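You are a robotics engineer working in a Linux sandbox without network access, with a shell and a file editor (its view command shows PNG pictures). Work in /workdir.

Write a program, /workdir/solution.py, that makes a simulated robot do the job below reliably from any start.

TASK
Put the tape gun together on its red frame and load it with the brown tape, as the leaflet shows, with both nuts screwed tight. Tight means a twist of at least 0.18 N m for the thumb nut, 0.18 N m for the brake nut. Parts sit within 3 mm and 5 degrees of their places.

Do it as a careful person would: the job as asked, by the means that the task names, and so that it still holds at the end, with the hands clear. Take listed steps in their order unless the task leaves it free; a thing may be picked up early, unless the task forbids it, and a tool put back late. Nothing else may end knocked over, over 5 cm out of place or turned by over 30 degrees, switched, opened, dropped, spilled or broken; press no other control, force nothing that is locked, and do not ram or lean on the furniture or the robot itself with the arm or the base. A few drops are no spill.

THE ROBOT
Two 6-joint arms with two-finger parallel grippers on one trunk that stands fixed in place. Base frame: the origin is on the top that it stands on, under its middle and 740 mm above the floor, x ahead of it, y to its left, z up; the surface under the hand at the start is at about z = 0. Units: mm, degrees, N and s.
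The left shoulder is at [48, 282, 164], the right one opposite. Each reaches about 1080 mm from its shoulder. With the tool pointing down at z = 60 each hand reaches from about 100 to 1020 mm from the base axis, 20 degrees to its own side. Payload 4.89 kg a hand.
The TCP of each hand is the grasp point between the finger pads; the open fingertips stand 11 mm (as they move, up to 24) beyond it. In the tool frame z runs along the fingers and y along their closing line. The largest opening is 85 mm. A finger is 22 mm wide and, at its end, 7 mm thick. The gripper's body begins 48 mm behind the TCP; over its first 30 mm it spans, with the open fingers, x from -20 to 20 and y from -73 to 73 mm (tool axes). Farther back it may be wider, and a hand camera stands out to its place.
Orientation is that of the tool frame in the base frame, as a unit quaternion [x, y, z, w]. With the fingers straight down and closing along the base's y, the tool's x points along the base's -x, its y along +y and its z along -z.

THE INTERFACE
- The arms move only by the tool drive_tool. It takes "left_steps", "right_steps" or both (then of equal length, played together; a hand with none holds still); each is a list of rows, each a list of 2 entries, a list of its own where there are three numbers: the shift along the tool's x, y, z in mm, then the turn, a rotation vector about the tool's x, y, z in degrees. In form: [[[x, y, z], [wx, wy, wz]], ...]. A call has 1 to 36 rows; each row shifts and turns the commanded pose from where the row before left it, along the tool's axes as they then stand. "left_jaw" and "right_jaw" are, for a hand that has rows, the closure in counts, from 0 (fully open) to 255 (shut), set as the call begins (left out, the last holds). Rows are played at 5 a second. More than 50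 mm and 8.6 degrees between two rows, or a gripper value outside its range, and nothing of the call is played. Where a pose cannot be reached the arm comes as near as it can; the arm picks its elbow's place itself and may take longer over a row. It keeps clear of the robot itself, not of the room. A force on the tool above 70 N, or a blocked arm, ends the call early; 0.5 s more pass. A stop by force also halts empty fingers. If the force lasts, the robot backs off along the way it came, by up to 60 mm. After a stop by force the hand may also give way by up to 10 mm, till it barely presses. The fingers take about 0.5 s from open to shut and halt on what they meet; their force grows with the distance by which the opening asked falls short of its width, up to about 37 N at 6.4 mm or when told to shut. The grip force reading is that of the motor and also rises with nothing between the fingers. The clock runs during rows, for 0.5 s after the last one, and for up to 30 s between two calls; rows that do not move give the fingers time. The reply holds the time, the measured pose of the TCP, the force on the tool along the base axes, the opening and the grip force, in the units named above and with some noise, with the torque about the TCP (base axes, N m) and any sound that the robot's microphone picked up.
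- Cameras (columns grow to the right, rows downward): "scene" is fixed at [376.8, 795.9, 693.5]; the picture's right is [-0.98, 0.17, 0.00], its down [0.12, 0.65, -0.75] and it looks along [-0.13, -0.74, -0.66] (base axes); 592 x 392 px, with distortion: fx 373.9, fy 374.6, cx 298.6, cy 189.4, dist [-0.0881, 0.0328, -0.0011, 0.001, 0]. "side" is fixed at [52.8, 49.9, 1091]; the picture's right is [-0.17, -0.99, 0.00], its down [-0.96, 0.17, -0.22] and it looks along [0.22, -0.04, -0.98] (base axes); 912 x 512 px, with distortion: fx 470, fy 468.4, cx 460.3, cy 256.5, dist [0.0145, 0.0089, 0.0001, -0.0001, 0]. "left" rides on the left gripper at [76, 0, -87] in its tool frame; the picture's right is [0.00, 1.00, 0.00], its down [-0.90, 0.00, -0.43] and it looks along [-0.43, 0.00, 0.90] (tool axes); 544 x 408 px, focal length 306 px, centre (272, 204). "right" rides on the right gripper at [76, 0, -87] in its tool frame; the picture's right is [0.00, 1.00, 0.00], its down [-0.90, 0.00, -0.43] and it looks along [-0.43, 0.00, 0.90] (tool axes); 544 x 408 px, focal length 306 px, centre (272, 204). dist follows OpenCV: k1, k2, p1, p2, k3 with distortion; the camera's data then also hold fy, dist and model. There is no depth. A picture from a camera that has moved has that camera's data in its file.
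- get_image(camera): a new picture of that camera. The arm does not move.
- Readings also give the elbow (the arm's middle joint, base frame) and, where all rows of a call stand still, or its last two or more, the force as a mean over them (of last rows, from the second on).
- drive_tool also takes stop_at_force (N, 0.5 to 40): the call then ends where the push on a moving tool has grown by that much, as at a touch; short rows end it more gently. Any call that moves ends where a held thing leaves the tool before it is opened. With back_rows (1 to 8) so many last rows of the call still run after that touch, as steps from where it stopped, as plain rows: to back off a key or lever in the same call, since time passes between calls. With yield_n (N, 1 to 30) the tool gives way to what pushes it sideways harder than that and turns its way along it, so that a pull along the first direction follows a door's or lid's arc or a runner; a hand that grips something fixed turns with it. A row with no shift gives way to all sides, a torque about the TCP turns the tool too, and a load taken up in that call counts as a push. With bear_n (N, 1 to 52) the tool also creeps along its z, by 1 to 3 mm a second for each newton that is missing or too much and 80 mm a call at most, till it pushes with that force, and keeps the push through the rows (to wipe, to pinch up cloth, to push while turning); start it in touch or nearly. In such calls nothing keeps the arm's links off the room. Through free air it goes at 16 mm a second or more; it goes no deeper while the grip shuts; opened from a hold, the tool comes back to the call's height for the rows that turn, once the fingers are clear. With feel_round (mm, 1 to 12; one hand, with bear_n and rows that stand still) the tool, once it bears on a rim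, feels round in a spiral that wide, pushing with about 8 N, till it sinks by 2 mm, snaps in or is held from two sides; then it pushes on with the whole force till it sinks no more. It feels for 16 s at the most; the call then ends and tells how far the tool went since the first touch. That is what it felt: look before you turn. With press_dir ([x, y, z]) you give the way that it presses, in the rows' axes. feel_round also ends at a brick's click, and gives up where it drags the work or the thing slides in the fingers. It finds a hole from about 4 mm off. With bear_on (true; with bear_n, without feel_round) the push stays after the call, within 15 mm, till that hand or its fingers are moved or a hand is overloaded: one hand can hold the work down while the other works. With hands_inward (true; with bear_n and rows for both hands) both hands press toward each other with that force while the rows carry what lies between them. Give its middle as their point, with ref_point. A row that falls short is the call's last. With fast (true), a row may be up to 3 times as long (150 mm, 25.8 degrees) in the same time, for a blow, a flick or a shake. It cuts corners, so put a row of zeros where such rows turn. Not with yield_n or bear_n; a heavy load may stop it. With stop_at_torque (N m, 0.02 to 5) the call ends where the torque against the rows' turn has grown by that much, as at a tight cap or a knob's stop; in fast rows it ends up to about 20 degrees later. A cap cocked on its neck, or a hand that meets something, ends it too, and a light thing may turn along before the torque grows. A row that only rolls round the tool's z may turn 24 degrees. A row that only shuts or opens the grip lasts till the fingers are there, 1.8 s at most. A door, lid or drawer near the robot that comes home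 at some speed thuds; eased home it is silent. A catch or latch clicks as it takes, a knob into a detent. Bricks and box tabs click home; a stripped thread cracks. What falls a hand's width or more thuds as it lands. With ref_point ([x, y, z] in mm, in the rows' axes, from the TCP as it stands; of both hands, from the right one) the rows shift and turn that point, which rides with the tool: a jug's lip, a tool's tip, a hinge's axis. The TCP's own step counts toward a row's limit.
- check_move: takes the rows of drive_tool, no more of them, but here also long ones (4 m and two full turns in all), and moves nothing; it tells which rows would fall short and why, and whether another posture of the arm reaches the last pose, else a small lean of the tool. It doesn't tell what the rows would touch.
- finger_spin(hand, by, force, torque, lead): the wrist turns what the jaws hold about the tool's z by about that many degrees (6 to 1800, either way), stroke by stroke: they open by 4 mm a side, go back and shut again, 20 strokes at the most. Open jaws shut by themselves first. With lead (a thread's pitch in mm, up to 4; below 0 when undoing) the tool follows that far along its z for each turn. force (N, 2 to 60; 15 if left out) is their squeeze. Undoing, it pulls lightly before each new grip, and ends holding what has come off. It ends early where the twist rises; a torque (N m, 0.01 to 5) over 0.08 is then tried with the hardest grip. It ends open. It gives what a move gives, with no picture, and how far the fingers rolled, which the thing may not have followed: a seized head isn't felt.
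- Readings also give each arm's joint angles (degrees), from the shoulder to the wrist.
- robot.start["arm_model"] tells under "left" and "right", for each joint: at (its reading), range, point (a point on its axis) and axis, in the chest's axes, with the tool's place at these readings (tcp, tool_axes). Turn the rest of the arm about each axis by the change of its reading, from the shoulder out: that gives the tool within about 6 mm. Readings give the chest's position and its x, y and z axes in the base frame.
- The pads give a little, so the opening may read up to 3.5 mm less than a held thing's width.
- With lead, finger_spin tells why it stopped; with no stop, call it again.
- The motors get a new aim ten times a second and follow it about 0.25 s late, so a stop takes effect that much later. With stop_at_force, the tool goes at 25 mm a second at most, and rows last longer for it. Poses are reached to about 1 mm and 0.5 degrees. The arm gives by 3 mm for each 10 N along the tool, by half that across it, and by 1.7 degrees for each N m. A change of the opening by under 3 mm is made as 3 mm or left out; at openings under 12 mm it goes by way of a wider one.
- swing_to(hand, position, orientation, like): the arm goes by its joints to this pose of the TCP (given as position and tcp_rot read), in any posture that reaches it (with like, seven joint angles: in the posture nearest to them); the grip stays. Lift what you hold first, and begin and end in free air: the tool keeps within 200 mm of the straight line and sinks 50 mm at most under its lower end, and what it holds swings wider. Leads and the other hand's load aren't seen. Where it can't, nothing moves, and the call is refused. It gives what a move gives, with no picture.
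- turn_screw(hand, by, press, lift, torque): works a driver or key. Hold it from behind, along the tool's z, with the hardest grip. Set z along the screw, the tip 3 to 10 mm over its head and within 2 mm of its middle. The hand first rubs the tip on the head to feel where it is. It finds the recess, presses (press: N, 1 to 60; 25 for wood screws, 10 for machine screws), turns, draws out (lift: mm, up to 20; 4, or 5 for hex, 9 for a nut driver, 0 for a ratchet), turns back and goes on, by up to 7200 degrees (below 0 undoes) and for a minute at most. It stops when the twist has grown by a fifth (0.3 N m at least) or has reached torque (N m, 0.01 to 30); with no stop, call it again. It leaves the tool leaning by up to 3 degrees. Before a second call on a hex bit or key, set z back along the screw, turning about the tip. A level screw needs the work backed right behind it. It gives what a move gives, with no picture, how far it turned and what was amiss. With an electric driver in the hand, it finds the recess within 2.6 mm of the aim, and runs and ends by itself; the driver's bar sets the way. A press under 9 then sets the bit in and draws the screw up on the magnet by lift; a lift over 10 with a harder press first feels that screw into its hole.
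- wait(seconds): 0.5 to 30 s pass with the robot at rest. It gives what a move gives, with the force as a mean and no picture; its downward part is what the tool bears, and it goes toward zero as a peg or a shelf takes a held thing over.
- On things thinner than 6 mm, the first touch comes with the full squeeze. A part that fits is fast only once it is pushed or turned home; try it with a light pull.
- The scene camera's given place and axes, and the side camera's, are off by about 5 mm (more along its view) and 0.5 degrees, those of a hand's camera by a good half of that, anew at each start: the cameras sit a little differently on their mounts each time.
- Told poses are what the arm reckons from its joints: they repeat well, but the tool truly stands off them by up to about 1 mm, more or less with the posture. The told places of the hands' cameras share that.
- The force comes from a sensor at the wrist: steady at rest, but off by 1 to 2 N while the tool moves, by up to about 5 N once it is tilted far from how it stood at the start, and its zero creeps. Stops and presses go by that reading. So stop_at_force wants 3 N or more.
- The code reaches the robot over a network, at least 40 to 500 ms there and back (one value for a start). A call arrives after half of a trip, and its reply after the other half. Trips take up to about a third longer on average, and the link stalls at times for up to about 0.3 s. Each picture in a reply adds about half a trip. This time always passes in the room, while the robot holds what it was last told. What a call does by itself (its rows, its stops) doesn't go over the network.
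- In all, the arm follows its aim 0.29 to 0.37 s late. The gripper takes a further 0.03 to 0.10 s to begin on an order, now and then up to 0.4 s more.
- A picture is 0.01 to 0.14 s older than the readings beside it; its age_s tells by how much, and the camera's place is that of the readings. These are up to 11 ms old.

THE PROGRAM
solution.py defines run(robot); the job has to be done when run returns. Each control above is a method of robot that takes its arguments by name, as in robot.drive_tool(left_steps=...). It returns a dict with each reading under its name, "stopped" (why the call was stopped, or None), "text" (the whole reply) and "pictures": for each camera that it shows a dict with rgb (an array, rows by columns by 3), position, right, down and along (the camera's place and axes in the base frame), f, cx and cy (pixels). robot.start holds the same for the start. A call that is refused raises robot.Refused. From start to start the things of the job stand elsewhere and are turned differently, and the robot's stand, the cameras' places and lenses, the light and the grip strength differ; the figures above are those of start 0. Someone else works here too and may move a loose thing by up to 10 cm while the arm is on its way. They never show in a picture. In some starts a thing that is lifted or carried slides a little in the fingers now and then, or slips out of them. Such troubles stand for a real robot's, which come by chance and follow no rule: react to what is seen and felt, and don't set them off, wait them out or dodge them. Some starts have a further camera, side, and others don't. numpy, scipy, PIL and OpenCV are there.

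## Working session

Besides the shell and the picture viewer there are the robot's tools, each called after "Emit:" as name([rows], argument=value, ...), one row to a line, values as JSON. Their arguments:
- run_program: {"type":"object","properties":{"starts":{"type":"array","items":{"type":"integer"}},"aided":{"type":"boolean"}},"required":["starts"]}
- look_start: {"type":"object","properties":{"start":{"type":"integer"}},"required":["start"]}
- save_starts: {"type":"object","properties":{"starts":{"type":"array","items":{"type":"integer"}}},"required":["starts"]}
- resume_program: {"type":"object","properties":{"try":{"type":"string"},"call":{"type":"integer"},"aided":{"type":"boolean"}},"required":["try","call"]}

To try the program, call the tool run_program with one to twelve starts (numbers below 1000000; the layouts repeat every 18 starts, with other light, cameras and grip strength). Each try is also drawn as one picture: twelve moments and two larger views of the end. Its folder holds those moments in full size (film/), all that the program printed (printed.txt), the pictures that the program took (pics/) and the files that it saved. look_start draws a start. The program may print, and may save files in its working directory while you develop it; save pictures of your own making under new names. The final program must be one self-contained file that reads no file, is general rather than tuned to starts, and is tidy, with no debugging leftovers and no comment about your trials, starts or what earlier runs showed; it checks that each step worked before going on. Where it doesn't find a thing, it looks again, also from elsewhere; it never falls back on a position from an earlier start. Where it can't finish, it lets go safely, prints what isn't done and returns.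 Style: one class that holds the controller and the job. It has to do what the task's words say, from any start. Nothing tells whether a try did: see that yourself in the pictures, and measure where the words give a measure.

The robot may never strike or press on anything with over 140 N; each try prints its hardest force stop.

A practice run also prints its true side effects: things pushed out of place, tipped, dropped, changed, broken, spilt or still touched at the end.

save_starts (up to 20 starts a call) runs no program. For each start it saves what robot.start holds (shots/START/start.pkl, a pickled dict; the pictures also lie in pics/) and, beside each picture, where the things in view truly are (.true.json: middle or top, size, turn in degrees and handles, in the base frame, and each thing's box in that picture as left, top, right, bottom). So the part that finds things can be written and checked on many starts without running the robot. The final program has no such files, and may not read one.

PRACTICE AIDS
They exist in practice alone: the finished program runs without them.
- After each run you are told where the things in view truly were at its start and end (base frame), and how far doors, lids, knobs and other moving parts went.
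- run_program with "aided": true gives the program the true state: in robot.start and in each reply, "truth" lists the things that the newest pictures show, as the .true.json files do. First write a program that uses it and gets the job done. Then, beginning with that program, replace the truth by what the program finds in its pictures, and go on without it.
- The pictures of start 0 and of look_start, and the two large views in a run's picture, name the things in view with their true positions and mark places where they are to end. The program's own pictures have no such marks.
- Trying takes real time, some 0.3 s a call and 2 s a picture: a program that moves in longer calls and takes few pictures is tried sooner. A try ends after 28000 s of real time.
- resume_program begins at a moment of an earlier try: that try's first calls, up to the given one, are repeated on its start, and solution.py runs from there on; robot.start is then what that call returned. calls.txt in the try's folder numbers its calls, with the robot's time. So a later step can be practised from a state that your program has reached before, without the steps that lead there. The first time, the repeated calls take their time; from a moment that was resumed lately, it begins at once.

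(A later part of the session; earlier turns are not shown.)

```bash
cd /workdir; cat dev/parts.py dev/vision.py
```

```text
# ---------------------------------------------------------------- the parts, each in its own frame, standing on z = 0

def bore(radius, height, x=0.0, sunk=0.0):
    """Both rims of a hole through a part, `sunk` below its faces."""
    rim = circle(radius, x, corners=20)
    return {'edges': mark(rim, height - sunk)['edges'] + mark(rim, sunk, -1.0)['edges']}


def nut(knob, boss, hole):
    brass = {**prism(circle(boss, corners=24), 0, 5.4, use='sb'), 'bare': True}
    return model(prism(circle(knob), 5.4, 16), brass, bore(hole, 16), spacing=1.5)


def pin(x, y, radius, top, taper, tip):
    return loft((circle(radius, x, y, 16), 16), (circle(radius, x, y, 16), top - taper), (circle(tip, x, y, 16), top), use='ts')


def tube(inner, outer, height):
    inside, outside = circle(inner, corners=16), circle(outer, corners=16)
    staves = [prism([inside[k - 1], outside[k - 1], outside[k], inside[k]], 0, height, use='') for k in range(16)]
    return [*staves, {'edges': prism(circle(outer, corners=60), 0, height)['edges']}, mark(circle(inner), height)]


def rib(x, y):
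    return loft((box(-x, x, -y, y), 3), (box(-x, x, -y, y), 44), (box(-min(x, 33.2), min(x, 33.2), -min(y, 33.2), min(y, 33.2)), 51), use='ts')


PLATE = rounded([(-87, -16), (41, -16), (69, 54), (53, 103.8), (5, 99.8), (-87, 20)], (8.7, 7.8, 18.5, 19.7, 18.8, 8.5))
FRAME = model(prism(PLATE, 12, 15.8, use='t'), prism(box(-12, 36, -12, 12), 16, 23.7, use='t'),
              loft((box(-77, -69, -4, 4), 16), (box(-77, -69, -4, 4), 61.7), (box(-75.4, -70.6, -2.4, 2.4), 66), use='ts'),
              pin(-40, 0, 3, 76, 4.3, 2.1), pin(0, 0, 3, 86, 1, 2), pin(24, 0, 3, 76, 4.3, 2.1), pin(35, 70, 4, 92, 1, 3))
BOARD = box(-109, 91, -37, 123)

SHAPES = {
    'frame': FRAME,
    'board': model(prism(BOARD, 0, 12, use='t')),
    'rest': model(prism(box(-64.5, -52.5, -25, 25), 0, 12), prism(box(5.5, 17.5, -25, 25), 0, 12)),
    'leaflet': model(loft((box(-210, 210, 0, 193), 0), (box(-210, 210, 188, 193), 265)), spacing=8),
    'wiper flap': model(prism(box(-8, 8, -8, 8), 0, 51), mark(box(-4.4, 4.4, -4.4, 4.4), 51), mark(box(-4.4, 4.4, -4.4, 4.4), 0, -1.0),
                        prism(box(-1.5, 1.5, 8, 30), 2, 50, use='tb'),
                        prism([(-1.5, 30), (1.5, 30), (-6.1, 52.2), (-9, 50.9)], 2, 50)),
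    'pressure roller': model(prism(circle(13.95), 0, 51), bore(5, 51), bore(3.5, 51, sunk=1.5)),
    'pistol grip': model(prism(box(-10.8, 34.7, -12, 12), 0, 44), bore(3.7, 44), bore(3.7, 44, 24),
                         prism([(-5.2, -11.5), (17.6, -119), (50.3, -114), (46, -70), (30.5, -11.5)], 1.5, 31.5)),
    'cheek bar': model(prism(box(-85, 38, -14, 14), 0, 4), bore(3.6, 4, -40), bore(3.6, 4), bore(3.6, 4, 24)),
    'thumb nut': nut(13.72, 8.2, 3.55),
    'tape hub': model(prism(circle(42, corners=48), 0, 3, use='tb'), prism(circle(11), 3, 52, use='ts'), bore(6.5, 52),
                      rib(37.4, 1.95), rib(1.95, 37.4)),
    'parcel tape': model(*tube(38, 49, 48), mark(circle(41), 48), spacing=3),
    'brake disc': model(prism(circle(16), 0, 10), bore(5.8, 10), bore(4.5, 10, sunk=1.4), spacing=1.5),
    'brake nut': nut(17.62, 10, 4.55),
}

X, Y, Z = np.eye(3)
ROUND = 15

# The pads close along `axis` on a `point` of the part, where it is `width` wide, and reach from `least` to `depth` past that point.
# They may go `undercut` below the part, and the hand may be pitched by up to `pitch` against the part's upright.
# A `tipping` grasp is too far from the holes to thread the part onto its pins.
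Grasp = namedtuple('Grasp', 'point axis width depth least undercut pitch tipping', defaults=(0, 0, 90, False))
# seat: the part's place on the frame; pin: the height of what it goes onto; repeat: the turn after which it looks the same;
# rests: the directions that may point up when it lies about, in order of how often it must be tipped to stand upright;
# press: where along x, and how far apart, the fingertips press it home; two_faced: either face may be up;
# lead: its thread's pitch; push: the force (N) that it takes on its pin without turning in the fingers.
Part = namedtuple('Part', 'colour seat pin repeat grasps rests press two_faced lead push', defaults=([[Z]], (0, 14), False, 0, 8))

# In the leaflet's order.
PARTS = {
    'wiper flap': Part('blue', (-73, 0, 16), 66, 360, [Grasp((0, 0, 36), X, 16, 14), Grasp((0, 0, 25.5), Z, 51, 7, least=-2)],
                       [[Z], [Y], [(1, 0.017, 0), (-1, -0.295, 0), -Z]], (0, 0)),
    'pressure roller': Part('black', (-40, 0, 16), 76, ROUND, [Grasp((0, 0, 36), X, 28, 14), Grasp((0, 0, 25.5), Z, 51, 10)],
                            [[Z], [Y]], two_faced=True),
    'pistol grip': Part('black', (0, 0, 24), 86, 360, [Grasp((17.7, -33, 16.5), (1, 0.222, 0), 38.5, 10.5), Grasp((30.5, -95, 16.5), (1, 0.155, 0), 37, 10.5, tipping=True),
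                                                  Grasp((21, -48, 16.5), Z, 30, 11)],
                        [[Z], [-Y], [(1, 0.266, 0), (-1, -0.137, 0), (0, 0.119, -1)]], (12, 14), push=4),
    'cheek bar': Part('red', (0, 0, 68), 86, 360, [Grasp((x, 0, 2), Y, 28, 9, undercut=undercut, tipping=x < -50)
                                                    for x in (-22, 12, -65) for undercut in (9, 0)],
                      press=(-8, 14), push=6),
    'thumb nut': Part('black', (0, 0, 72), 86, ROUND, [Grasp((0, 0, 10.7), X, 28, 6.7), Grasp((0, 0, 8), Z, 16, 9)],
                      [[Z], [Y], [-Z]], lead=1.0),
    'tape hub': Part('white', (35, 70, 16), 92, 90, [Grasp((0, 0, 40), (1, 1, 0), 27, 14, pitch=0), Grasp((18.7, 18.7, 36), (1, -1, 0), 55.6, 12)],
                     [[Z], [(1, 1, 0.5)]]),
    'parcel tape': Part('brown', (35, 70, 19), 92, ROUND, [Grasp((43.4, 0, 41), X, 11.5, 10), Grasp((0, 0, 24), Z, 48, 0)],
                        [[Z], [Y]], (0, 80), two_faced=True),
    'brake disc': Part('yellow', (35, 70, 68), 92, ROUND, [Grasp((0, 0, 5), X, 32, 3.5), Grasp((0, 0, 5), Z, 10, 9)],
                       [[Z], [Y]], two_faced=True),
    'brake nut': Part('green', (35, 70, 78), 92, ROUND, [Grasp((0, 0, 10.7), X, 36, 6.7), Grasp((0, 0, 8), Z, 16, 9)],
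                      [[Z], [Y], [-Z]], lead=1.25),
}
COLOURS = {'frame': 'red', 'board': 'brown', 'rest': 'brown', **{name: part.colour for name, part in PARTS.items()}}
BLADE = Grasp((-3.8, 40.8, 44), (1, 0.355, 0), 3, 6)    # squares the flap, which has play on its post
LEAFLET_FRONT = [(box(-210, 210, 0, 50), 1), (box(-210, 210, -14, -2), -0.5), (box(210, 240, 0, 25), -0.4), (box(-240, -210, 0, 25), -0.4)]


def twins(name):
    """The turns of a part after which it looks the same."""
    faces = [np.eye(4)] + [rigid((0, 0, 2 * SHAPES[name]['centre'][2]), (180, 0, 0))] * PARTS[name].two_faced
    return [upright(0, 0, 0, turn) @ face for face in faces for turn in range(0, 360, PARTS[name].repeat)]


def turn_toward(pose, other):
    """The turn about a pose's own z that brings it nearest to another."""
    return upright(0, 0, 0, yaw_of(inverse(pose) @ other))


def nearest_twin(name, pose, like):
    """Of the poses in which a part looks the same, the one nearest to `like`."""
    pose = max((pose @ twin for twin in twins(name)), key=lambda twin: (twin * like)[:3, :3].sum())
    return pose @ turn_toward(pose, like) if PARTS[name].repeat == ROUND else pose


def resting(name, up):
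    """A part's pose on the table, its middle over the origin, with one of its directions pointing up."""
    up = unit(np.asarray(up, float))
    pose = rigid(turn=unit(np.cross(up, Z) + 1e-6 * X) * np.degrees(np.arccos(up[2])))
    return rigid((*-carry(pose, SHAPES[name]['centre'])[:2], -heights(SHAPES[name], pose)[0])) @ pose


def nearest_rest(name, pose):
    """How often a part at a pose must be tipped to stand upright, and the part's direction that would point up on the table."""
    rests = [(rank, twin[:3, :3] @ unit(np.asarray(up, float))) for rank, ups in enumerate(PARTS[name].rests) for up in ups for twin in twins(name)]
    return max(rests, key=lambda rest: rest[1] @ pose[2, :3])


def end_for_end(name, pose):
    """A part's pose after half a turn on the face that it rests on."""
    return about(SHAPES[name], pose, rigid(turn=180 * pose[:3, :3] @ nearest_rest(name, pose)[1]))


def grasp_pose(name, grasp, flip, pitch, start, end):
    """The tool's pose in a part's frame, pitched when the part is at `end` and clear of the ground at both poses, if there is one."""
    across = flip * unit(np.asarray(grasp.axis, float))
    ahead = unit(np.cross(end[2, :3], across))
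    axes = np.c_[ahead, across, np.cross(ahead, across)] @ rigid(turn=(0, pitch, 0))[:3, :3]
    offsets, depths = np.arange(-9.0, 10, 1.5), grasp.depth
    for pose in (start, end):
        x_rise, y_rise, z_rise = pose[2, :3] @ axes
        if z_rise > -0.4 or abs(y_rise) > 0.36:
            return None
        room = carry(pose, grasp.point)[2] - max(heights(SHAPES[name], pose)[0] - grasp.undercut, 0) - 0.9
        room -= 11 * abs(x_rise) + (grasp.width / 2 + 7) * abs(y_rise)
        depths = np.minimum(depths, (room - offsets * x_rise) / -z_rise)
    best = np.argmax(depths - 0.4 * np.abs(offsets))
    pose = rigid(grasp.point + axes @ (-offsets[best], 0, depths[best] - fingertip(grasp.width)))
    pose[:3, :3] = axes
    return pose if depths[best] >= grasp.least else None


# ---------------------------------------------------------------- finding things by colour and outline

TINTS = {'red': (0.92, -0.1), 'blue': (-0.38, 0.43), 'brown': (0.28, -0.39), 'yellow': (0.28, -1.12),
         'green': (-0.42, -0.33), 'white': (0.05, -0.08)}
CELL = 4.0
MAP = np.dstack(np.meshgrid(np.arange(-100, 1000, CELL), np.arange(-900, 900, CELL), indexing='ij'))


def ground(view, pixels, height=0.0):
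    """Where the sight lines of pixels meet a level plane."""
    camera, flat = view['camera'], (pixels - view['centre']) / view['focal']
    rays = flat @ camera[:3, :2].T + camera[:3, 2]
    return camera[:3, 3] + rays * (height - camera[2, 3]) / np.minimum(rays[..., 2:], -0.05)


def open_ground(view, things, balls, edges):
    """The pixels whose sight lines reach the table within its edges, past the things and the balls."""
    height, width = view['image'].shape[:2]
    grid = np.stack(np.meshgrid(np.arange(1.5, width, 4), np.arange(1.5, height, 4)), -1)
    points, eye = ground(view, grid.reshape(-1, 2)), view['camera'][:3, 3]
    centres = balls[:, :3] - eye
    blocked = (unit(points - eye) @ centres.T > np.sqrt(np.maximum((centres ** 2).sum(1) - balls[:, 3] ** 2, 1))).any(1)
    for axis, sign, distance, _ in edges:
        blocked |= sign * points[:, axis] > distance - 8
    for solids, pose in things:
        blocked |= hidden(solids, carry(inverse(pose), points), carry(inverse(pose), eye), grow=2.0)
    return cv2.resize((~blocked).reshape(grid.shape[:2]).astype(np.float32), (width, height)) > 0.9


def colours(view, bench):
    """How well each pixel shows each colour, measured against the table top, which fills most of `bench`."""
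    red, green, blue = np.log(cv2.GaussianBlur(view['rgb'].astype(np.float32), (0, 0), 1.0) + 4).transpose(2, 0, 1)
    look = np.dstack([(red + green + blue) / 3, red - green, blue - green])
    coarse, chosen = look[2::4, 2::4], bench[2::4, 2::4]
    coolness = coarse[..., 2] - coarse[..., 1]
    grey = chosen & (np.abs(coarse[..., 1:]).max(2) < 0.3)
    if not grey.any():
        grey = ~grey
    look -= np.median(coarse[grey & (coolness >= np.median(coolness[grey]))], 0)
    weight = (chosen & (np.abs(coarse) < (0.45, 0.045, 0.045)).all(2)).astype(np.float32)[..., None]
    local = cv2.GaussianBlur(weight * coarse, (0, 0), 7) / (cv2.GaussianBlur(weight, (0, 0), 7)[..., None] + 0.02)
    light, tint = np.split(look - cv2.resize(local, look.shape[1::-1]), [1], 2)
    found = {name: np.clip(2 - 3 * norm(tint - shade, axis=2) / np.hypot(*shade), 0, 1).astype(np.float32)
             for name, shade in TINTS.items()}
    found['white'] *= light[..., 0] > -0.6
    found['black'] = np.clip((-0.25 - light[..., 0]) / 0.25, 0, 1) * (norm(tint, axis=2) < 0.18)
    found['any'] = np.clip(norm(look[..., 1:], axis=2) / 0.03 - 1, 0, 1)
    found['look'] = look
    return found


def from_above(view, colour, height=0.0):
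    """One of a view's colours on the grid MAP at a height, and where on the grid it is seen."""
    points = np.dstack([MAP, np.full(MAP.shape[:2], height)])
    pixels = project(view, carry(inverse(view['camera']), points)).astype(np.float32)
    return [cv2.remap(layer.astype(np.float32), pixels, None, cv2.INTER_NEAREST) for layer in (view['colours'][colour], view['free'])]


def best_place(views, colour, height, regions, merge):
    """The upright pose at which weighted outlines best cover a colour at a height, merged over the views, and its score."""
    maps, seen = np.array([from_above(view, colour, height) for view in views]).transpose(1, 0, 2, 3)
    shown, best = merge(np.ma.masked_array(maps, seen == 0), axis=0).filled(0.5).astype(np.float32), []
    for yaw in range(-180, 180, 3):
        kernel = np.zeros((141, 141), np.float32)
        for outline, weight in regions:
            corners = outline @ upright(0, 0, 0, yaw)[:2, :2].T / CELL + 70
            mask = cv2.fillConvexPoly(0 * kernel, np.round(corners[:, ::-1] * 8).astype(np.int32), 1, shift=3)
            kernel += weight * mask / mask.sum()
        scores = cv2.filter2D(shown, -1, kernel, borderType=cv2.BORDER_REPLICATE)
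        best.append((float(scores.max()), *MAP.reshape(-1, 2)[scores.argmax()], yaw))
    score, x, y, yaw = max(best)
    return upright(x, y, 0, yaw), score


def table_edge(views, axis, sign, beyond):
    """How far the table reaches along sign * axis, past `beyond`, and whether a wall stands there rather than green floor."""
    looks, seen = (np.moveaxis(np.array(layers), 1 + axis, 0)[::sign] for layers in zip(*(from_above(view, 'look') for view in views)))
    places, both = sign * np.moveaxis(MAP[..., axis], axis, 0)[::sign, 0], (seen[3:] * seen[:-3])[..., None]
    steps = (np.clip((looks[3:] - looks[:-3]) * (1, 4, 4), -0.3, 0.3) * both).sum((1, 2)) / (both.sum((1, 2)) + 60)
    edge = np.argmax(norm(steps, axis=1) * (places[:-3] > beyond))
    outside = looks[edge + 6:edge + 25][seen[edge + 6:edge + 25] > 0]
    return places[edge], len(outside) == 0 or np.percentile(outside[:, 1], 25) > -0.006


def silhouette(view, shape, pose, margin=7):
    """The window of the picture round a shape, the mask of its coloured parts in it and their whole area (px)."""
    seen_at = inverse(view['camera']) @ pose
    local = [carry(seen_at, solid['corners']) for solid in shape['solids']]
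    outlines = [np.clip(project(view, corners), -3000, 3000) for corners in local]
    points, size = np.concatenate(outlines), view['image'].shape[1::-1]
    low = np.clip(points.min(0) - margin, 0, size).astype(int)
    high = np.clip(points.max(0) + margin, low, size).astype(int)
    mask = np.zeros((high - low)[::-1], np.uint8)
    for k in np.argsort([-norm(corners.mean(0)) for corners in local]) if mask.size else ():
        hull = cv2.convexHull(np.round((outlines[k] - low) * 8).astype(np.int32))
        cv2.fillConvexPoly(mask, hull, int('bare' not in shape['solids'][k]), shift=3)
    framed = ((points >= 0) & (points < size)).all(1).mean()
    return (slice(low[1], high[1]), slice(low[0], high[0])), mask, max(mask.sum(), 1) / max(framed, 0.05)


def contrast(view, shape, pose, colour):
    """How much more a shape's silhouette shows its colour than its surround does, and the share of it in sight."""
    window, mask, area = silhouette(view, shape, pose)
    inside = (mask > 0) & view['free'][window]
    if inside.sum() < 20:
        return 0.0, 0.0
    around = (cv2.dilate(mask, np.ones((13, 13))) > cv2.dilate(mask, np.ones((3, 3)))) & view['free'][window]
    shown = view['colours'][colour][window]
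    return float(shown[inside].mean() - shown[around].sum() / max(around.sum(), 1)), float(inside.sum() / area)


def blobs(view, colour):
    """The middle and area (px) of each patch of a colour."""
    mask = ((view['colours'][colour] > 0.5) & view['free']).astype(np.uint8)
    mask = cv2.morphologyEx(cv2.morphologyEx(mask, cv2.MORPH_CLOSE, np.ones((3, 3))), cv2.MORPH_OPEN, np.ones((3, 3)))
    _, _, stats, middles = cv2.connectedComponentsWithStats(mask)
    return [(middle, area) for middle, area in zip(middles[1:], stats[1:, 4]) if area > 40]


def cover_blob(view, shape, attitude, middle, area):
    """The pose with this attitude at which the shape's visible silhouette is centred on a blob, if their sizes agree."""
    centre = carry(attitude, shape['centre'])
    target = ground(view, middle, centre[2])
    pose = rigid(target - centre) @ attitude
    for _ in range(3):
        window, mask, _ = silhouette(view, shape, pose)
        rows, columns = np.nonzero(mask & view['free'][window])
        if not 0.25 * area < len(rows) < 4 * area:
            return None
        shift = target - ground(view, np.array([columns.mean() + window[1].start, rows.mean() + window[0].start]), centre[2])
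        pose = rigid(shift) @ pose
        if norm(shift) < 3:
            break
    return pose


def edge_maps(rgb):
    """How well each pixel shows a sharp edge, for eight directions of its normal; soft shadows count for little."""
    light = np.log(rgb.astype(np.float32) + 10)
    fine, coarse = ([cv2.Sobel(cv2.GaussianBlur(light, (0, 0), blur), -1, *order, scale=1 / 8) for order in ((1, 0), (0, 1))]
                    for blur in (0.8, 2.5))
    slopes = np.array([[np.abs(x * cos + y * sin).mean(2) for x, y in (fine, coarse)]
                       for cos, sin in circle(1, corners=16)[:8].astype(np.float32)])
    sharp = slopes[:, 0] - slopes[:, 1] - 0.5 * np.roll(slopes[:, 0], 4, 0)
    return np.array([cv2.GaussianBlur(cv2.dilate(np.clip(layer / 0.035, 0, 1), np.ones((3, 3))), (0, 0), 0.8) for layer in sharp])


def edge_scores(view, shape, pose, shifts, covers=()):
    """How well a shape's edges lie on the picture's when shifted by each of the shifts (px), and how many points tell."""
    seen_at = inverse(view['camera']) @ pose
    index = visible_edges(shape, seen_at, view, covers)
    pixels = project(view, carry(seen_at, shape['points'][index]))
    tangents = project(view, carry(seen_at, shape['points'][index] + shape['along'][index])) - pixels
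    direction = np.round(np.arctan2(tangents[:, 1], tangents[:, 0]) * 8 / np.pi + 4).astype(int) % 8
    columns, rows = np.clip(np.round(pixels + shifts[:, None]), 0, np.array(view['free'].shape[::-1]) - 1).astype(int).T
    weight = norm(tangents, axis=1) * view['free'][rows, columns].T
    return (view['edges'][direction[:, None], rows, columns].T * weight).sum(1) / (weight.sum(1) + 8), weight.sum(1)


def slide_onto_edges(view, shape, pose, reach):
    """The pose, moved over the table by up to `reach` px, at which a shape best lies on the picture's edges, and its score."""
    shifts = np.dstack(np.meshgrid(*[np.linspace(-reach, reach, 17)] * 2)).reshape(-1, 2)
    scores, lengths = edge_scores(view, shape, pose, shifts)
    scores = scores * np.sqrt(lengths / (lengths.max() + 1e-9))
    centre = carry(pose, shape['centre'])
    pixel = project(view, carry(inverse(view['camera']), centre))
    return rigid(ground(view, pixel + shifts[scores.argmax()], centre[2]) - centre) @ pose, scores.max()


def slides(view, shape, pose, covers):
    """Poses to which a held shape may have slid between the pads, those that lie best on the picture's edges first."""
    camera, rows, found = view['camera'], np.arange(-44, 45, 2), []
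    centre = carry(inverse(camera) @ pose, shape['centre'])
    for depth, pitch in itertools.product(range(-9, 16, 3), range(-35, 36, 5)):
        guess = rigid(centre + depth * unit(centre), (pitch, 0, 0)) @ rigid(-centre) @ inverse(camera) @ pose
        scores = edge_scores(view, shape, camera @ guess, np.c_[0 * rows, rows], covers)[0] - 0.002 * (abs(pitch) + abs(depth))
        swing = np.arctan(centre[1] / centre[2]) - np.arctan(centre[1] / centre[2] + rows[scores.argmax()] / view['focal'])
        found.append((scores.max(), camera @ rigid(turn=(np.degrees(swing), 0, 0)) @ guess))
    return [pose for _, pose in sorted(found, key=lambda item: -item[0])]


def fit(scenes, spread, reaches, start=0.0):
    """Parameters, near zero by `spread`, at which scenes(parameters) best lies on its pictures' edges, and the share matched.

    A scene is a view, a shape, its pose in the camera's frame and the things that may cover it."""
    spread = np.asarray(spread, float)
    values, matched = np.zeros(len(spread)) + start, 0.0
    for reach in reaches:
        sightings = []
        for view, shape, pose, covers in scenes(values):
            index = visible_edges(shape, pose, view, covers)
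            if len(index) < 4:
                sightings.append((index[:0], np.zeros((0, 2)), np.zeros(0), np.zeros(0)))
                continue
            points = shape['points'][index]
            pixels = project(view, carry(pose, points))
            tangents = unit(project(view, carry(pose, points + 0.1 * shape['along'][index])) - pixels)
            normals, shift, strength = find_edges(view, pixels, tangents, reach)
            sightings.append((index, normals, (pixels * normals).sum(1) + shift, np.clip((strength - 0.02) / 0.12, 0, 1)))

        def misses(at):
            return np.concatenate([(project(view, carry(pose, shape['points'][index])) * normals).sum(1) - edge
                                   for (view, shape, pose, _), (index, normals, edge, _) in zip(scenes(at), sightings)])

        trust, miss = np.concatenate([sighting[3] for sighting in sightings]), misses(values)
        if len(miss) < 12:
            return values, 0.0
        slopes = np.stack([(misses(values + 0.01 * axis) - miss) / 0.01 for axis in np.eye(len(values))], 1)
        step = 0 * values
        for _ in range(8):
            weight = trust / (1 + (4 * (miss + slopes @ step) / reach) ** 2) ** 2 / 0.27
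            step = -np.linalg.solve(slopes.T @ (slopes * weight[:, None]) + np.diag(spread ** -2),
                                    slopes.T @ (weight * miss) + values / spread ** 2)
        values = values + step
        matched = float(np.mean((np.abs(miss + slopes @ step) < 0.7) & (trust > 0.1)))
    return values, matched
```

```bash
cd /workdir; sed -n 1,400p dev/job.py
```

```text
# ---------------------------------------------------------------- the job

HOME = np.array([0.0, 330.0, 450.0, 0.0, 0.0, 0.0])
PARKS = [np.array([heading, reach, height, 0.0, 0.0, 0.0]) for reach, height in ((330, 450), (200, 680), (380, 620))
         for heading in range(-90, 91, 15)]
# Stances from which the left hand's camera takes in the table; the right hand's are their mirror images.
OUTLOOKS = np.array([[(-3, 337, 450, 3, 0, 0), (-2, 376, 450, 2, 25, 0), (-31, 477, 450, 31, 15, 0), (-50, 330, 450, 50, 25, 0)],
                     [(-10, 350, 400, -50, 20, 0), (-20, 400, 400, 90, 10, 0), (-50, 450, 420, -20, 25, 0), (-10, 380, 400, -110, 10, 0)]], float)
# How high above the table a hand stays, and the room left round a load whose place in the fingers is known or in doubt (mm).
EMPTY_HEIGHT, CARRY_HEIGHT, LOAD_MARGIN, DOUBT_MARGIN = 66.0, 14.0, 8.0, 35.0
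RELEASE, FRAME_PLAY, FOUND, TWIST, ATTEMPTS = 9.0, 4.5, 0.85, 0.25, 20
# How far a fit may move a thing, along and about x, y and z.
ON_TABLE, ANYHOW, ON_PIN, ON_POST = (8, 8, 0.06, 0.01, 0.01, 12), (6, 6, 5, 8, 8, 10), (1, 1, 3, 1.5, 1.5, 4), (1, 1, 0.3, 0.3, 0.3, 4)
IN_CRADLE, AS_GRASPED, SLID = (1.2, 1.2, 0.005, 0.001, 0.001, 0.5), (0.4, 0.4, 0.2, 0.3, 0.15, 0.5), (2, 0.4, 2, 0.4, 1.5, 0.5)

Load = namedtuple('Load', 'name pose width margin')
Plan = namedtuple('Plan', 'cost hand grasp width opening place')


class TapeGunJob:
    """Finds the parts with the hand cameras and stacks them on the frame, one hand at a time."""

    def __init__(self, robot):
        self.robot, self.reply = robot, robot.start
        self.base = {hand: np.array(robot.start['arm_model'][hand]['point'][0][:2], float) for hand in SIDE}
        self.aim = {hand: self.tool(hand) for hand in SIDE}
        self.mount = dict.fromkeys(SIDE, CAMERA_MOUNT)
        self.places = {}        # poses of the things that stand somewhere known
        self.lost = {}          # for parts that went missing, where they last were
        self.edges = []         # the table's edges: axis, sign, distance and whether a wall stands there
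        self.load = {}          # for a hand that holds a part: what it is and how it sits in the tool's frame
        self.lifted = set()     # the parts that have been in a hand
        self.barred = []        # hands and tool poses that proved of no use
        self.done = []
        self.frame_in_doubt = False
        self.random = np.random.default_rng(0)

    # ------------------------------------------------------------ driving

    def tool(self, hand):
        pose = rigid(self.reply[hand + '_position'])
        pose[:3, :3] = Rotation.from_quat(self.reply[hand + '_tcp_rot']).as_matrix()
        return pose

    def opening(self, hand):
        return self.reply[hand + '_grip_width']

    def rows(self, hand, poses):
        steps = [inverse(before) @ after for before, after in zip([self.aim[hand], *poses], poses)]
        return {hand + '_steps': [[step[:3, 3].tolist(), turn_of(step).tolist()] for step in steps]}

    def reachable(self, hand, poses):
        chosen = np.unique(np.linspace(0, len(poses) - 1, 36).round().astype(int))
        return 'every row is in reach' in self.robot.check_move(**self.rows(hand, [poses[k] for k in chosen]))['text']

    def drive(self, hand, poses, **options):
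        """Drives through poses and tells whether the hand came to the last one."""
        poses = [*poses, poses[-1]]
        for chunk in np.array_split(poses, -(-len(poses) // 36)):
            self.reply = self.robot.drive_tool(**self.rows(hand, list(chunk)), **options)
            miss, (distance, angle) = inverse(chunk[-1]) @ self.tool(hand), apart(chunk[-1], self.tool(hand))
            share = 1.0 if self.reply['stopped'] or distance > 1.2 or angle > 0.7 else 0.3
            self.aim[hand] = chunk[-1] @ rigid(share * miss[:3, 3], share * turn_of(miss))
            if hand in self.load and self.opening(hand) < self.load[hand].width - 4:
                self.lost[self.load.pop(hand).name] = self.tool(hand)[:3, 3]
                self.jaws(hand, self.opening(hand) + RELEASE)   # the fingers may have shut on a pin
                raise RuntimeError('a part slipped out of the fingers')
            if self.reply['stopped'] or distance > 6:
                return False
        return True

    def move(self, hand, pose, step=20):
        """Goes straight through free air to a pose."""
        for _ in range(2):
            if not self.drive(hand, straight(self.aim[hand], pose, step)):
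                raise RuntimeError('the hand was held up')
            if apart(self.tool(hand), pose)[0] < 1.2:
                break

    def lower(self, hand, pose, force=8, via=()):
        """Goes slowly toward a pose until the hand feels a touch, and tells how far above the pose it ended."""
        for corners in ([*via, pose], [pose]):
            poses = [step for start, end in zip([self.aim[hand], *corners], corners) for step in straight(start, end, 3, gently=False)]
            arrived = self.drive(hand, poses, stop_at_force=force)
            short = self.tool(hand)[2, 3] - pose[2, 3]
            if not arrived or short < 2:
                break
        return short

    def jaws(self, hand, opening):
        counts = np.interp(opening, (0, 10.5, 21.3, 31.3, 42.4, 64.5, 85.3), (255, 224, 192, 160, 128, 64, 0))
        self.drive(hand, [self.aim[hand]] * 5, **{hand + '_jaw': int(round(counts))})

    # ------------------------------------------------------------ keeping clear

    def bulk(self, hand, poses, opening, loaded=False):
        """The arm's links, the room in its joints and balls that fill the arm and, if so asked, its load."""
        links, room = skeleton(self.base[hand], SIDE[hand], poses)
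        balls = hand_balls(opening)
        if loaded and hand in self.load:
            points = carry(self.load[hand].pose, SHAPES[self.load[hand].name]['points'][::5])
            balls = np.concatenate([balls, np.c_[points, np.full(len(points), self.load[hand].margin)]])
        return links, room, arm_balls(links, poses, balls)

    def room(self, hand, links, room, balls):
        """What the arm has to spare, at each pose, toward itself, the robot's fixed parts, the walls and the leaflet."""
        foot = np.r_[self.base[OTHER[hand]], 0, self.base[OTHER[hand]], SHOULDER_Z, 66]
        spare = [3 * room, capsule_gaps(balls[:, 27:], links[:, :3]).min((1, 2)) - 30,
                 capsule_gaps(balls, MAST[None]).min((1, 2)) - 10, capsule_gaps(balls, foot[None, None]).min((1, 2)) - 22,
                 (balls[:, :FIRST_HAND_BALL, 2] - balls[:, :FIRST_HAND_BALL, 3]).min(1) - 20]
        spare += [(distance - sign * balls[..., axis] - balls[..., 3]).min(1) - 22 for axis, sign, distance, wall in self.edges if wall]
        if 'leaflet' in self.places:
            spare.append(2 * (shape_gaps(SHAPES['leaflet'], self.places['leaflet'], balls).min(1) - 14))
        return np.min(spare, 0)

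    def gaps(self, balls, ignore=()):
        """The gap from each set of balls to the things on the table."""
        return np.min([np.full(len(balls), 40.0)] + [shape_gaps(SHAPES[name], pose, balls).min(1)
                                                     for name, pose in self.places.items() if name not in ignore], 0)

    def gap_between_arms(self, hand, balls, other_pose):
        other = OTHER[hand]
        return capsule_gaps(balls, arm_capsules(self.base[other], SIDE[other], other_pose)[None]).min((1, 2))

    def floor(self, hand):
        return CARRY_HEIGHT if hand in self.load else EMPTY_HEIGHT

    def above(self, hand, pose):
        """A tool pose, raised until the hand and its load are above whatever stands near them."""
        balls = self.bulk(hand, pose[None], self.opening(hand), loaded=True)[2][0, FIRST_HAND_BALL:]
        tops = [heights(SHAPES[name], place)[1] + 14 for name, place in self.places.items()
                if name != 'leaflet' and shape_gaps(SHAPES[name], place, balls).min() < 20]
        return raised(pose, max(max([self.floor(hand), *tops]) - (balls[:, 2] - balls[:, 3]).min(), 0))

    def rise(self, hand):
        pose = self.above(hand, self.aim[hand])
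        if pose[2, 3] > self.aim[hand][2, 3] + 2:
            self.move(hand, pose, 14)

    def ways(self, start, goal, loaded):
        """Corner stances of ways between two stances, the plainest first; a load stays low for as long as it can."""
        def at(stance, height):
            return np.r_[stance[:2], height, stance[3:]]

        low, top = sorted((start[2], goal[2]))
        if loaded and top > low + 20:
            shares = np.linspace(1, 0, 13) if start[2] == low else np.linspace(0, 1, 13)
            for share, height in itertools.chain(*(itertools.product(chunk, (low, low + 45)) for chunk in np.array_split(shares, 2))):
                via = start + share * (goal - start)
                before, after = (height, top) if start[2] == low else (top, height)
                yield [start, at(start, before), at(via, before), at(via, after), at(goal, after), goal]
        yield [start, goal]
        for height in (top, top + 25, top + 60, top + 130, 450, (low + top) / 2):
            yield [start, at(start, height), at(goal, height), goal]
        for spread in np.linspace(0.2, 2, 200):
            via = (start + goal) / 2 + spread * self.random.normal(0, (20, 90, 0, 30, 8, 0))
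            via[2] = self.random.uniform(low, top + 150 * spread)
            yield [start, at(start, self.random.choice((start[2], via[2]))), via, at(goal, self.random.choice((goal[2], via[2]))), goal]

    def travel(self, hand, pose):
        """Takes a hand to a pose by a way that keeps clear of everything known."""
        base, side, refusals = self.base[hand], SIDE[hand], 0
        for corners in self.ways(stance_of(base, side, self.aim[hand]), stance_of(base, side, pose), hand in self.load):
            poses = stance_path(base, side, corners, 28 if hand in self.load else 40)
            links, room, balls = self.bulk(hand, poses, self.opening(hand), loaded=True)
            spare = np.min([self.room(hand, links, room, balls), 3 * (self.gaps(balls[:, FIRST_WRIST_BALL:]) - 12),
                            self.gap_between_arms(hand, balls, self.tool(OTHER[hand])) - 24,
                            3 * ((balls[..., 2] - balls[..., 3]).min(1) - self.floor(hand) + 6)], 0)
            gone = np.r_[0, norm(np.diff(poses[:, :3, 3], axis=0), axis=1).cumsum()]
            wanted = np.minimum(0, np.minimum(spare[0] + gone / 3, spare[-1] + (gone[-1] - gone) / 3) - 3)
            if (spare < wanted).any():
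                continue
            if self.reachable(hand, poses):
                if not self.drive(hand, list(poses)):
                    raise RuntimeError('the arm was held up on its way')
                if apart(self.tool(hand), pose)[0] > 1.2:
                    self.move(hand, pose)
                return
            refusals += 1
            if refusals > 8:
                break
        self.barred.append((hand, pose))
        raise RuntimeError('there is no clear way')

    def parks(self, hand, poses):
        """Poses at which the other hand leaves this one room at the poses."""
        other, present = OTHER[hand], self.tool(OTHER[hand])
        spots = tool_poses(self.base[other], SIDE[other], PARKS)
        spots = [*spots[self.room(other, *self.bulk(other, spots, 85)) > 5], *[present] * int(present[2, 3] > 400)]
        balls = self.bulk(hand, np.array(poses), 60)[2]
        return [spot for spot in spots if self.gap_between_arms(hand, balls, spot).min() > 26]

    def make_room(self, hand, poses):
        """Parks the other arm where it is out of the way of this one's going to the poses."""
        other, base, side = OTHER[hand], self.base[hand], SIDE[hand]
        way = stance_path(base, side, [stance_of(base, side, pose) for pose in (self.aim[hand], *poses)], 150)
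        bulks = [self.bulk(hand, np.array(stops), 60)[2] for stops in (poses, way)]

        def worth(spot):
            there, passing = (self.gap_between_arms(hand, balls, spot).min() for balls in bulks)
            return min(there, 70) + min(passing, 35) - apart(self.tool(other), spot)[0] / 40

        for spot in sorted(self.parks(hand, poses), key=worth, reverse=True)[:4]:
            with suppress(RuntimeError):
                return self.travel(other, spot) if apart(self.tool(other), spot)[0] > 5 else None
        raise RuntimeError('the other arm cannot make room')

    # ------------------------------------------------------------ seeing

    def look(self, hand):
        self.reply = self.robot.wait(seconds=0.5)
        picture = self.robot.get_image(camera=hand)['pictures'][hand]
        tool = self.tool(hand)
        told = Rotation.from_matrix(np.array([picture['right'], picture['down'], picture['along']]).T)
        tool[:3, :3] = told.as_matrix() @ CAMERA_MOUNT[:3, :3].T
        view = {'rgb': picture['rgb'], 'image': cv2.GaussianBlur(picture['rgb'].astype(np.float32), (0, 0), 0.6) / 50,
                'focal': picture['f'], 'centre': np.array([picture['cx'], picture['cy']]) - 0.5,
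                'edges': edge_maps(picture['rgb']), 'hand': hand, 'tool': tool, 'fingers': finger_solids(self.opening(hand))}
        own, other = (arm_capsules(self.base[side], SIDE[side], self.tool(side)) for side in (hand, OTHER[hand]))
        feet = [(*base, 0, 78) for base in self.base.values()]
        view['robot'] = np.r_[capsule_balls(np.r_[own[:6], other, MAST]), feet] + (0, 0, 0, 6)
        return self.read(view)

    def read(self, view):
        """Adds to a view its camera's pose, the pixels that show the table's top or things on it, and their colours."""
        view['camera'] = view['tool'] @ self.mount[view['hand']]
        things = [(view['fingers'], view['tool'])]
        things += [(SHAPES['leaflet']['solids'], self.places['leaflet'])] if 'leaflet' in self.places else []
        view['free'] = open_ground(view, things, view['robot'], self.edges)
        view['colours'] = colours(view, view['free'])
        return view

    def covers(self, view, name):
        """The things that may hide a thing in a view, as solids and poses in the camera's frame."""
        seen = inverse(view['camera'])
        things = {other: pose for other, pose in self.places.items() if other not in (name, 'board', 'rest', 'leaflet')}
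        things.update((load.name, view['tool'] @ load.pose) for load in self.load.values() if load.name != name)
        return [(view['fingers'], seen @ view['tool'])] + [(SHAPES[other]['solids'], seen @ pose) for other, pose in things.items()]

    def unmasked(self, view, name):
        """A view less the pixels that other known things of a part's colour take up."""
        free = view['free'].copy()
        for other, pose in self.places.items():
            if other != name and COLOURS.get(other) == COLOURS[name]:
                window, mask, _ = silhouette(view, SHAPES[other], pose)
                free[window] &= cv2.dilate(mask, np.ones((5, 5))) == 0 if mask.size else True
        return {**view, 'free': free}

    def refine(self, name, views, pose, spread, reaches=(6, 4, 3, 2, 1.5), axes=np.eye(4)):
        """A thing's pose fitted to its edges in the views, and the share of them that matches."""
        pivot = axes.copy()
        pivot[:3, 3] = carry(pose, SHAPES[name]['centre'])
        sights = [(view, inverse(view['camera']), self.covers(view, name)) for view in views]

        def moved(values):
            return pivot @ rigid(values[:3], values[3:]) @ inverse(pivot) @ pose

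        def scenes(values):
            return [(view, SHAPES[name], seen @ moved(values), covers) for view, seen, covers in sights]

        values, matched = fit(scenes, spread, reaches)
        return moved(values), matched

    def score(self, name, views, pose):
        """How well the views show a part at a pose, by its colour and by its edges: about 1.7 at best."""
        shape, total, weight = SHAPES[name], 0.0, 0.1
        for view in views:
            colour, share = contrast(view, shape, pose, COLOURS[name])
            if share:
                total += share * (colour + edge_scores(view, shape, pose, np.zeros((1, 2)))[0][0])
                weight += share
        return float(total / weight)

    def best_fit(self, name, views, guesses, spread):
        poses = [self.refine(name, views, pose, spread)[0] for pose in guesses]
        return max(((pose, self.score(name, views, pose)) for pose in poses), key=lambda item: item[1], default=(None, 0.0))

    def footing(self, name, pose):
        """How far a part at a pose is above whatever is under it or, if negative, sunk into it."""
        points = carry(pose, SHAPES[name]['points'][::2])
        gap = min(self.gaps(np.c_[points, np.zeros(len(points))][None], (name,))[0], points[:, 2].min())
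        return 0 if self.is_on_rest(name, pose) else gap

    def is_on_rest(self, name, pose):
        return name == 'cheek bar' and name not in self.lifted and abs(pose[2, 3] - 12) < 1

    def lies_plainly(self, name, pose):
        """Whether a part at a pose lies on the table, or on its rest, without leaning on anything."""
        level = nearest_rest(name, pose)[1] @ pose[2, :3] > 0.998
        return level and (abs(heights(SHAPES[name], pose)[0]) < 2.5 or self.is_on_rest(name, pose))

    def guesses(self, name, view, ups):
        """Rough poses at which a part, with one of the directions pointing up, would explain a patch of its colour."""
        shape, part = SHAPES[name], PARTS[name]
        for (middle, area), up, height in itertools.product(blobs(view, part.colour), ups, (0, 12, 16, 68)):
            rest = raised(resting(name, up), height)
            point = ground(view, middle, carry(rest, shape['centre'])[2])
            held_up = height == 0 or (name, height) == ('cheek bar', 12) or self.gaps(np.array([[[*point[:2], height, 0]]]), (name,))[0] < 8
            on_table = all(sign * point[axis] < distance for axis, sign, distance, _ in self.edges)
            if held_up and on_table and self.gaps(np.r_[point, 0][None, None], (name,))[0] > 1:
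                turns = range(0, part.repeat if abs(up[2]) == 1 else 360, 15)
                poses = [cover_blob(view, shape, upright(0, 0, 0, turn) @ rest, middle, area) for turn in turns]
                slid = [slide_onto_edges(view, shape, pose, 16) for pose in poses if pose is not None]
                yield from (pose for pose, _ in sorted(slid, key=lambda item: -item[1])[:4])

    def rough_poses(self, name, views, ranks=3):
        """The best few rough poses of a part that lies on something level."""
        ups = [up for ups in PARTS[name].rests[:ranks] for up in ups]
        guesses = [pose for view in views for pose in self.guesses(name, view, ups)]
        return distinct(SHAPES[name], sorted(guesses, key=lambda pose: -self.score(name, views, pose)), 3 + 2 * len(ups), 6)

    def likeliest(self, name, views, starts):
        """The best fit from any of the starts (a guess, its spread and how much it is favoured), and its score."""
        found = []
        for guess, spread, favour in starts:
            pose, matched = self.refine(name, views, guess, spread)
            score = self.score(name, views, pose) - min(0.06 * max(abs(self.footing(name, pose)) - 2, 0), 0.3)
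            found.append((score + 0.5 * matched + favour + 0.04 * (tilt_of(pose) < 1), pose, score))
        return max(found, key=lambda item: item[0], default=(0, None, 0))[1:]

    def find(self, name, views, ranks=3, known=None):
        """The likeliest pose of a loose part in the views, and its score."""
        views = [self.unmasked(view, name) for view in views]
        starts = [(pose, ON_TABLE, 0) for pose in self.rough_poses(name, views, ranks)]
        starts += [] if known is None else [(known, ON_TABLE, 0.1), (end_for_end(name, known), ON_TABLE, 0.05)]
        return self.likeliest(name, views, starts)

    def fathom(self, name, views):
        """The likeliest pose of a part that may lean on other things, by a random search from the level poses, and its score."""
        shape, views = SHAPES[name], [self.unmasked(view, name) for view in views]
        poses = level = self.rough_poses(name, views)
        for spread in np.geomspace(1, 0.12, 12):
            steps = spread * self.random.normal(0, (7, 7, 12, 20, 20, 8), (len(poses), 20, 6))
            tried = [about(shape, pose, rigid(step[:3], step[3:])) for pose, some in zip(poses, steps) for step in some]
            poses = distinct(shape, sorted([*poses, *tried], key=lambda pose: -self.score(name, views, pose)), 6, 15 * spread)
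        leaning = [*level, *poses, *(end_for_end(name, pose) for pose in poses)]
        return self.likeliest(name, views, [(pose, ON_TABLE, 0.08) for pose in level] + [(pose, ANYHOW, 0) for pose in leaning])

    def viewpoints(self, hand, point, distance):
        """Clear tool poses from which a hand's camera shows a point, in the order of their roll."""
        behind = rigid((distance * 0.225 - 76, 0, 87 - distance * 0.975))
        poses = np.array([upright(*point, yaw) @ POINTING_DOWN @ rigid(turn=(0, pitch, 0)) @ behind
                          for yaw in range(-180, 180, 20) for pitch in (0, 22, -15)])
        links, room, balls = self.bulk(hand, poses, 85)
        poses = poses[(self.room(hand, links, room, balls) > 15) & (self.gaps(balls[:, FIRST_WRIST_BALL:]) > 20)]
        return sorted(poses, key=lambda pose: stance_of(self.base[hand], SIDE[hand], pose)[3])

    def views_from(self, hand, poses):
        """Views from those of the poses that a hand can get to."""
        views = []
        for pose in poses:
            with suppress(RuntimeError):
                self.make_room(hand, [pose])
                self.travel(hand, pose)
                if self.opening(hand) < 80:
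                    self.jaws(hand, 85)
                views.append(self.look(hand))
        return views

    def views_of(self, point, distance, shares):
        """Views of a point from the sides that lie at these shares of the way round it."""
        hand, poses = max(((hand, self.viewpoints(hand, point, distance)) for hand in SIDE), key=lambda item: len(item[1]))
        return self.views_from(hand, [poses[int(share * len(poses))] for share in shares if poses])

    def outlooks(self, stances):
        """Views of the table with both hands."""
        views = []
        for hand, side in SIDE.items():
            poses = tool_poses(self.base[hand], side, stances * (side, 1, 1, side, 1, side))
            views += self.views_from(hand, poses[self.room(hand, *self.bulk(hand, poses, 85)) > 0])
        return views

    # ------------------------------------------------------------ knowing where things are

    def survey(self):
        for hand in SIDE:
            self.travel(hand, tool_poses(self.base[hand], SIDE[hand], HOME)[0])
        views = []
        for stances in OUTLOOKS:
            views += self.outlooks(stances)
            frame, score = best_place(views, 'red', 16, [(PLATE, 1), (BOARD, -1)], np.ma.mean)
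            if score > 0.35:
                break
        else:
            raise RuntimeError('the red frame is nowhere to be seen')
        leaflet, score = best_place(views, 'any', 0, LEAFLET_FRONT, np.ma.min)
        if score > 0.55:
            self.places['leaflet'] = leaflet
        views = [self.read(view) for view in views]
        self.edges = [(axis, sign, *table_edge(views, axis, sign, sign * frame[axis, 3] + 150))
                      for axis, sign in ((0, 1), (1, 1), (1, -1))] + [(0, -1, 50, False)]
        self.places['frame'] = self.places['board'] = self.refine('frame', views, frame, ON_TABLE, (8, 6, 4, 3, 2))[0]
        for hand in reversed(SIDE):
            self.calibrate(hand, [view for view in views if view['hand'] == hand])
        views = [self.read(view) for view in views]
        for name in sorted(PARTS, key=lambda name: -SHAPES[name]['radius']):
            pose, score = self.find(name, views, ranks=1)
            if score > FOUND:
```

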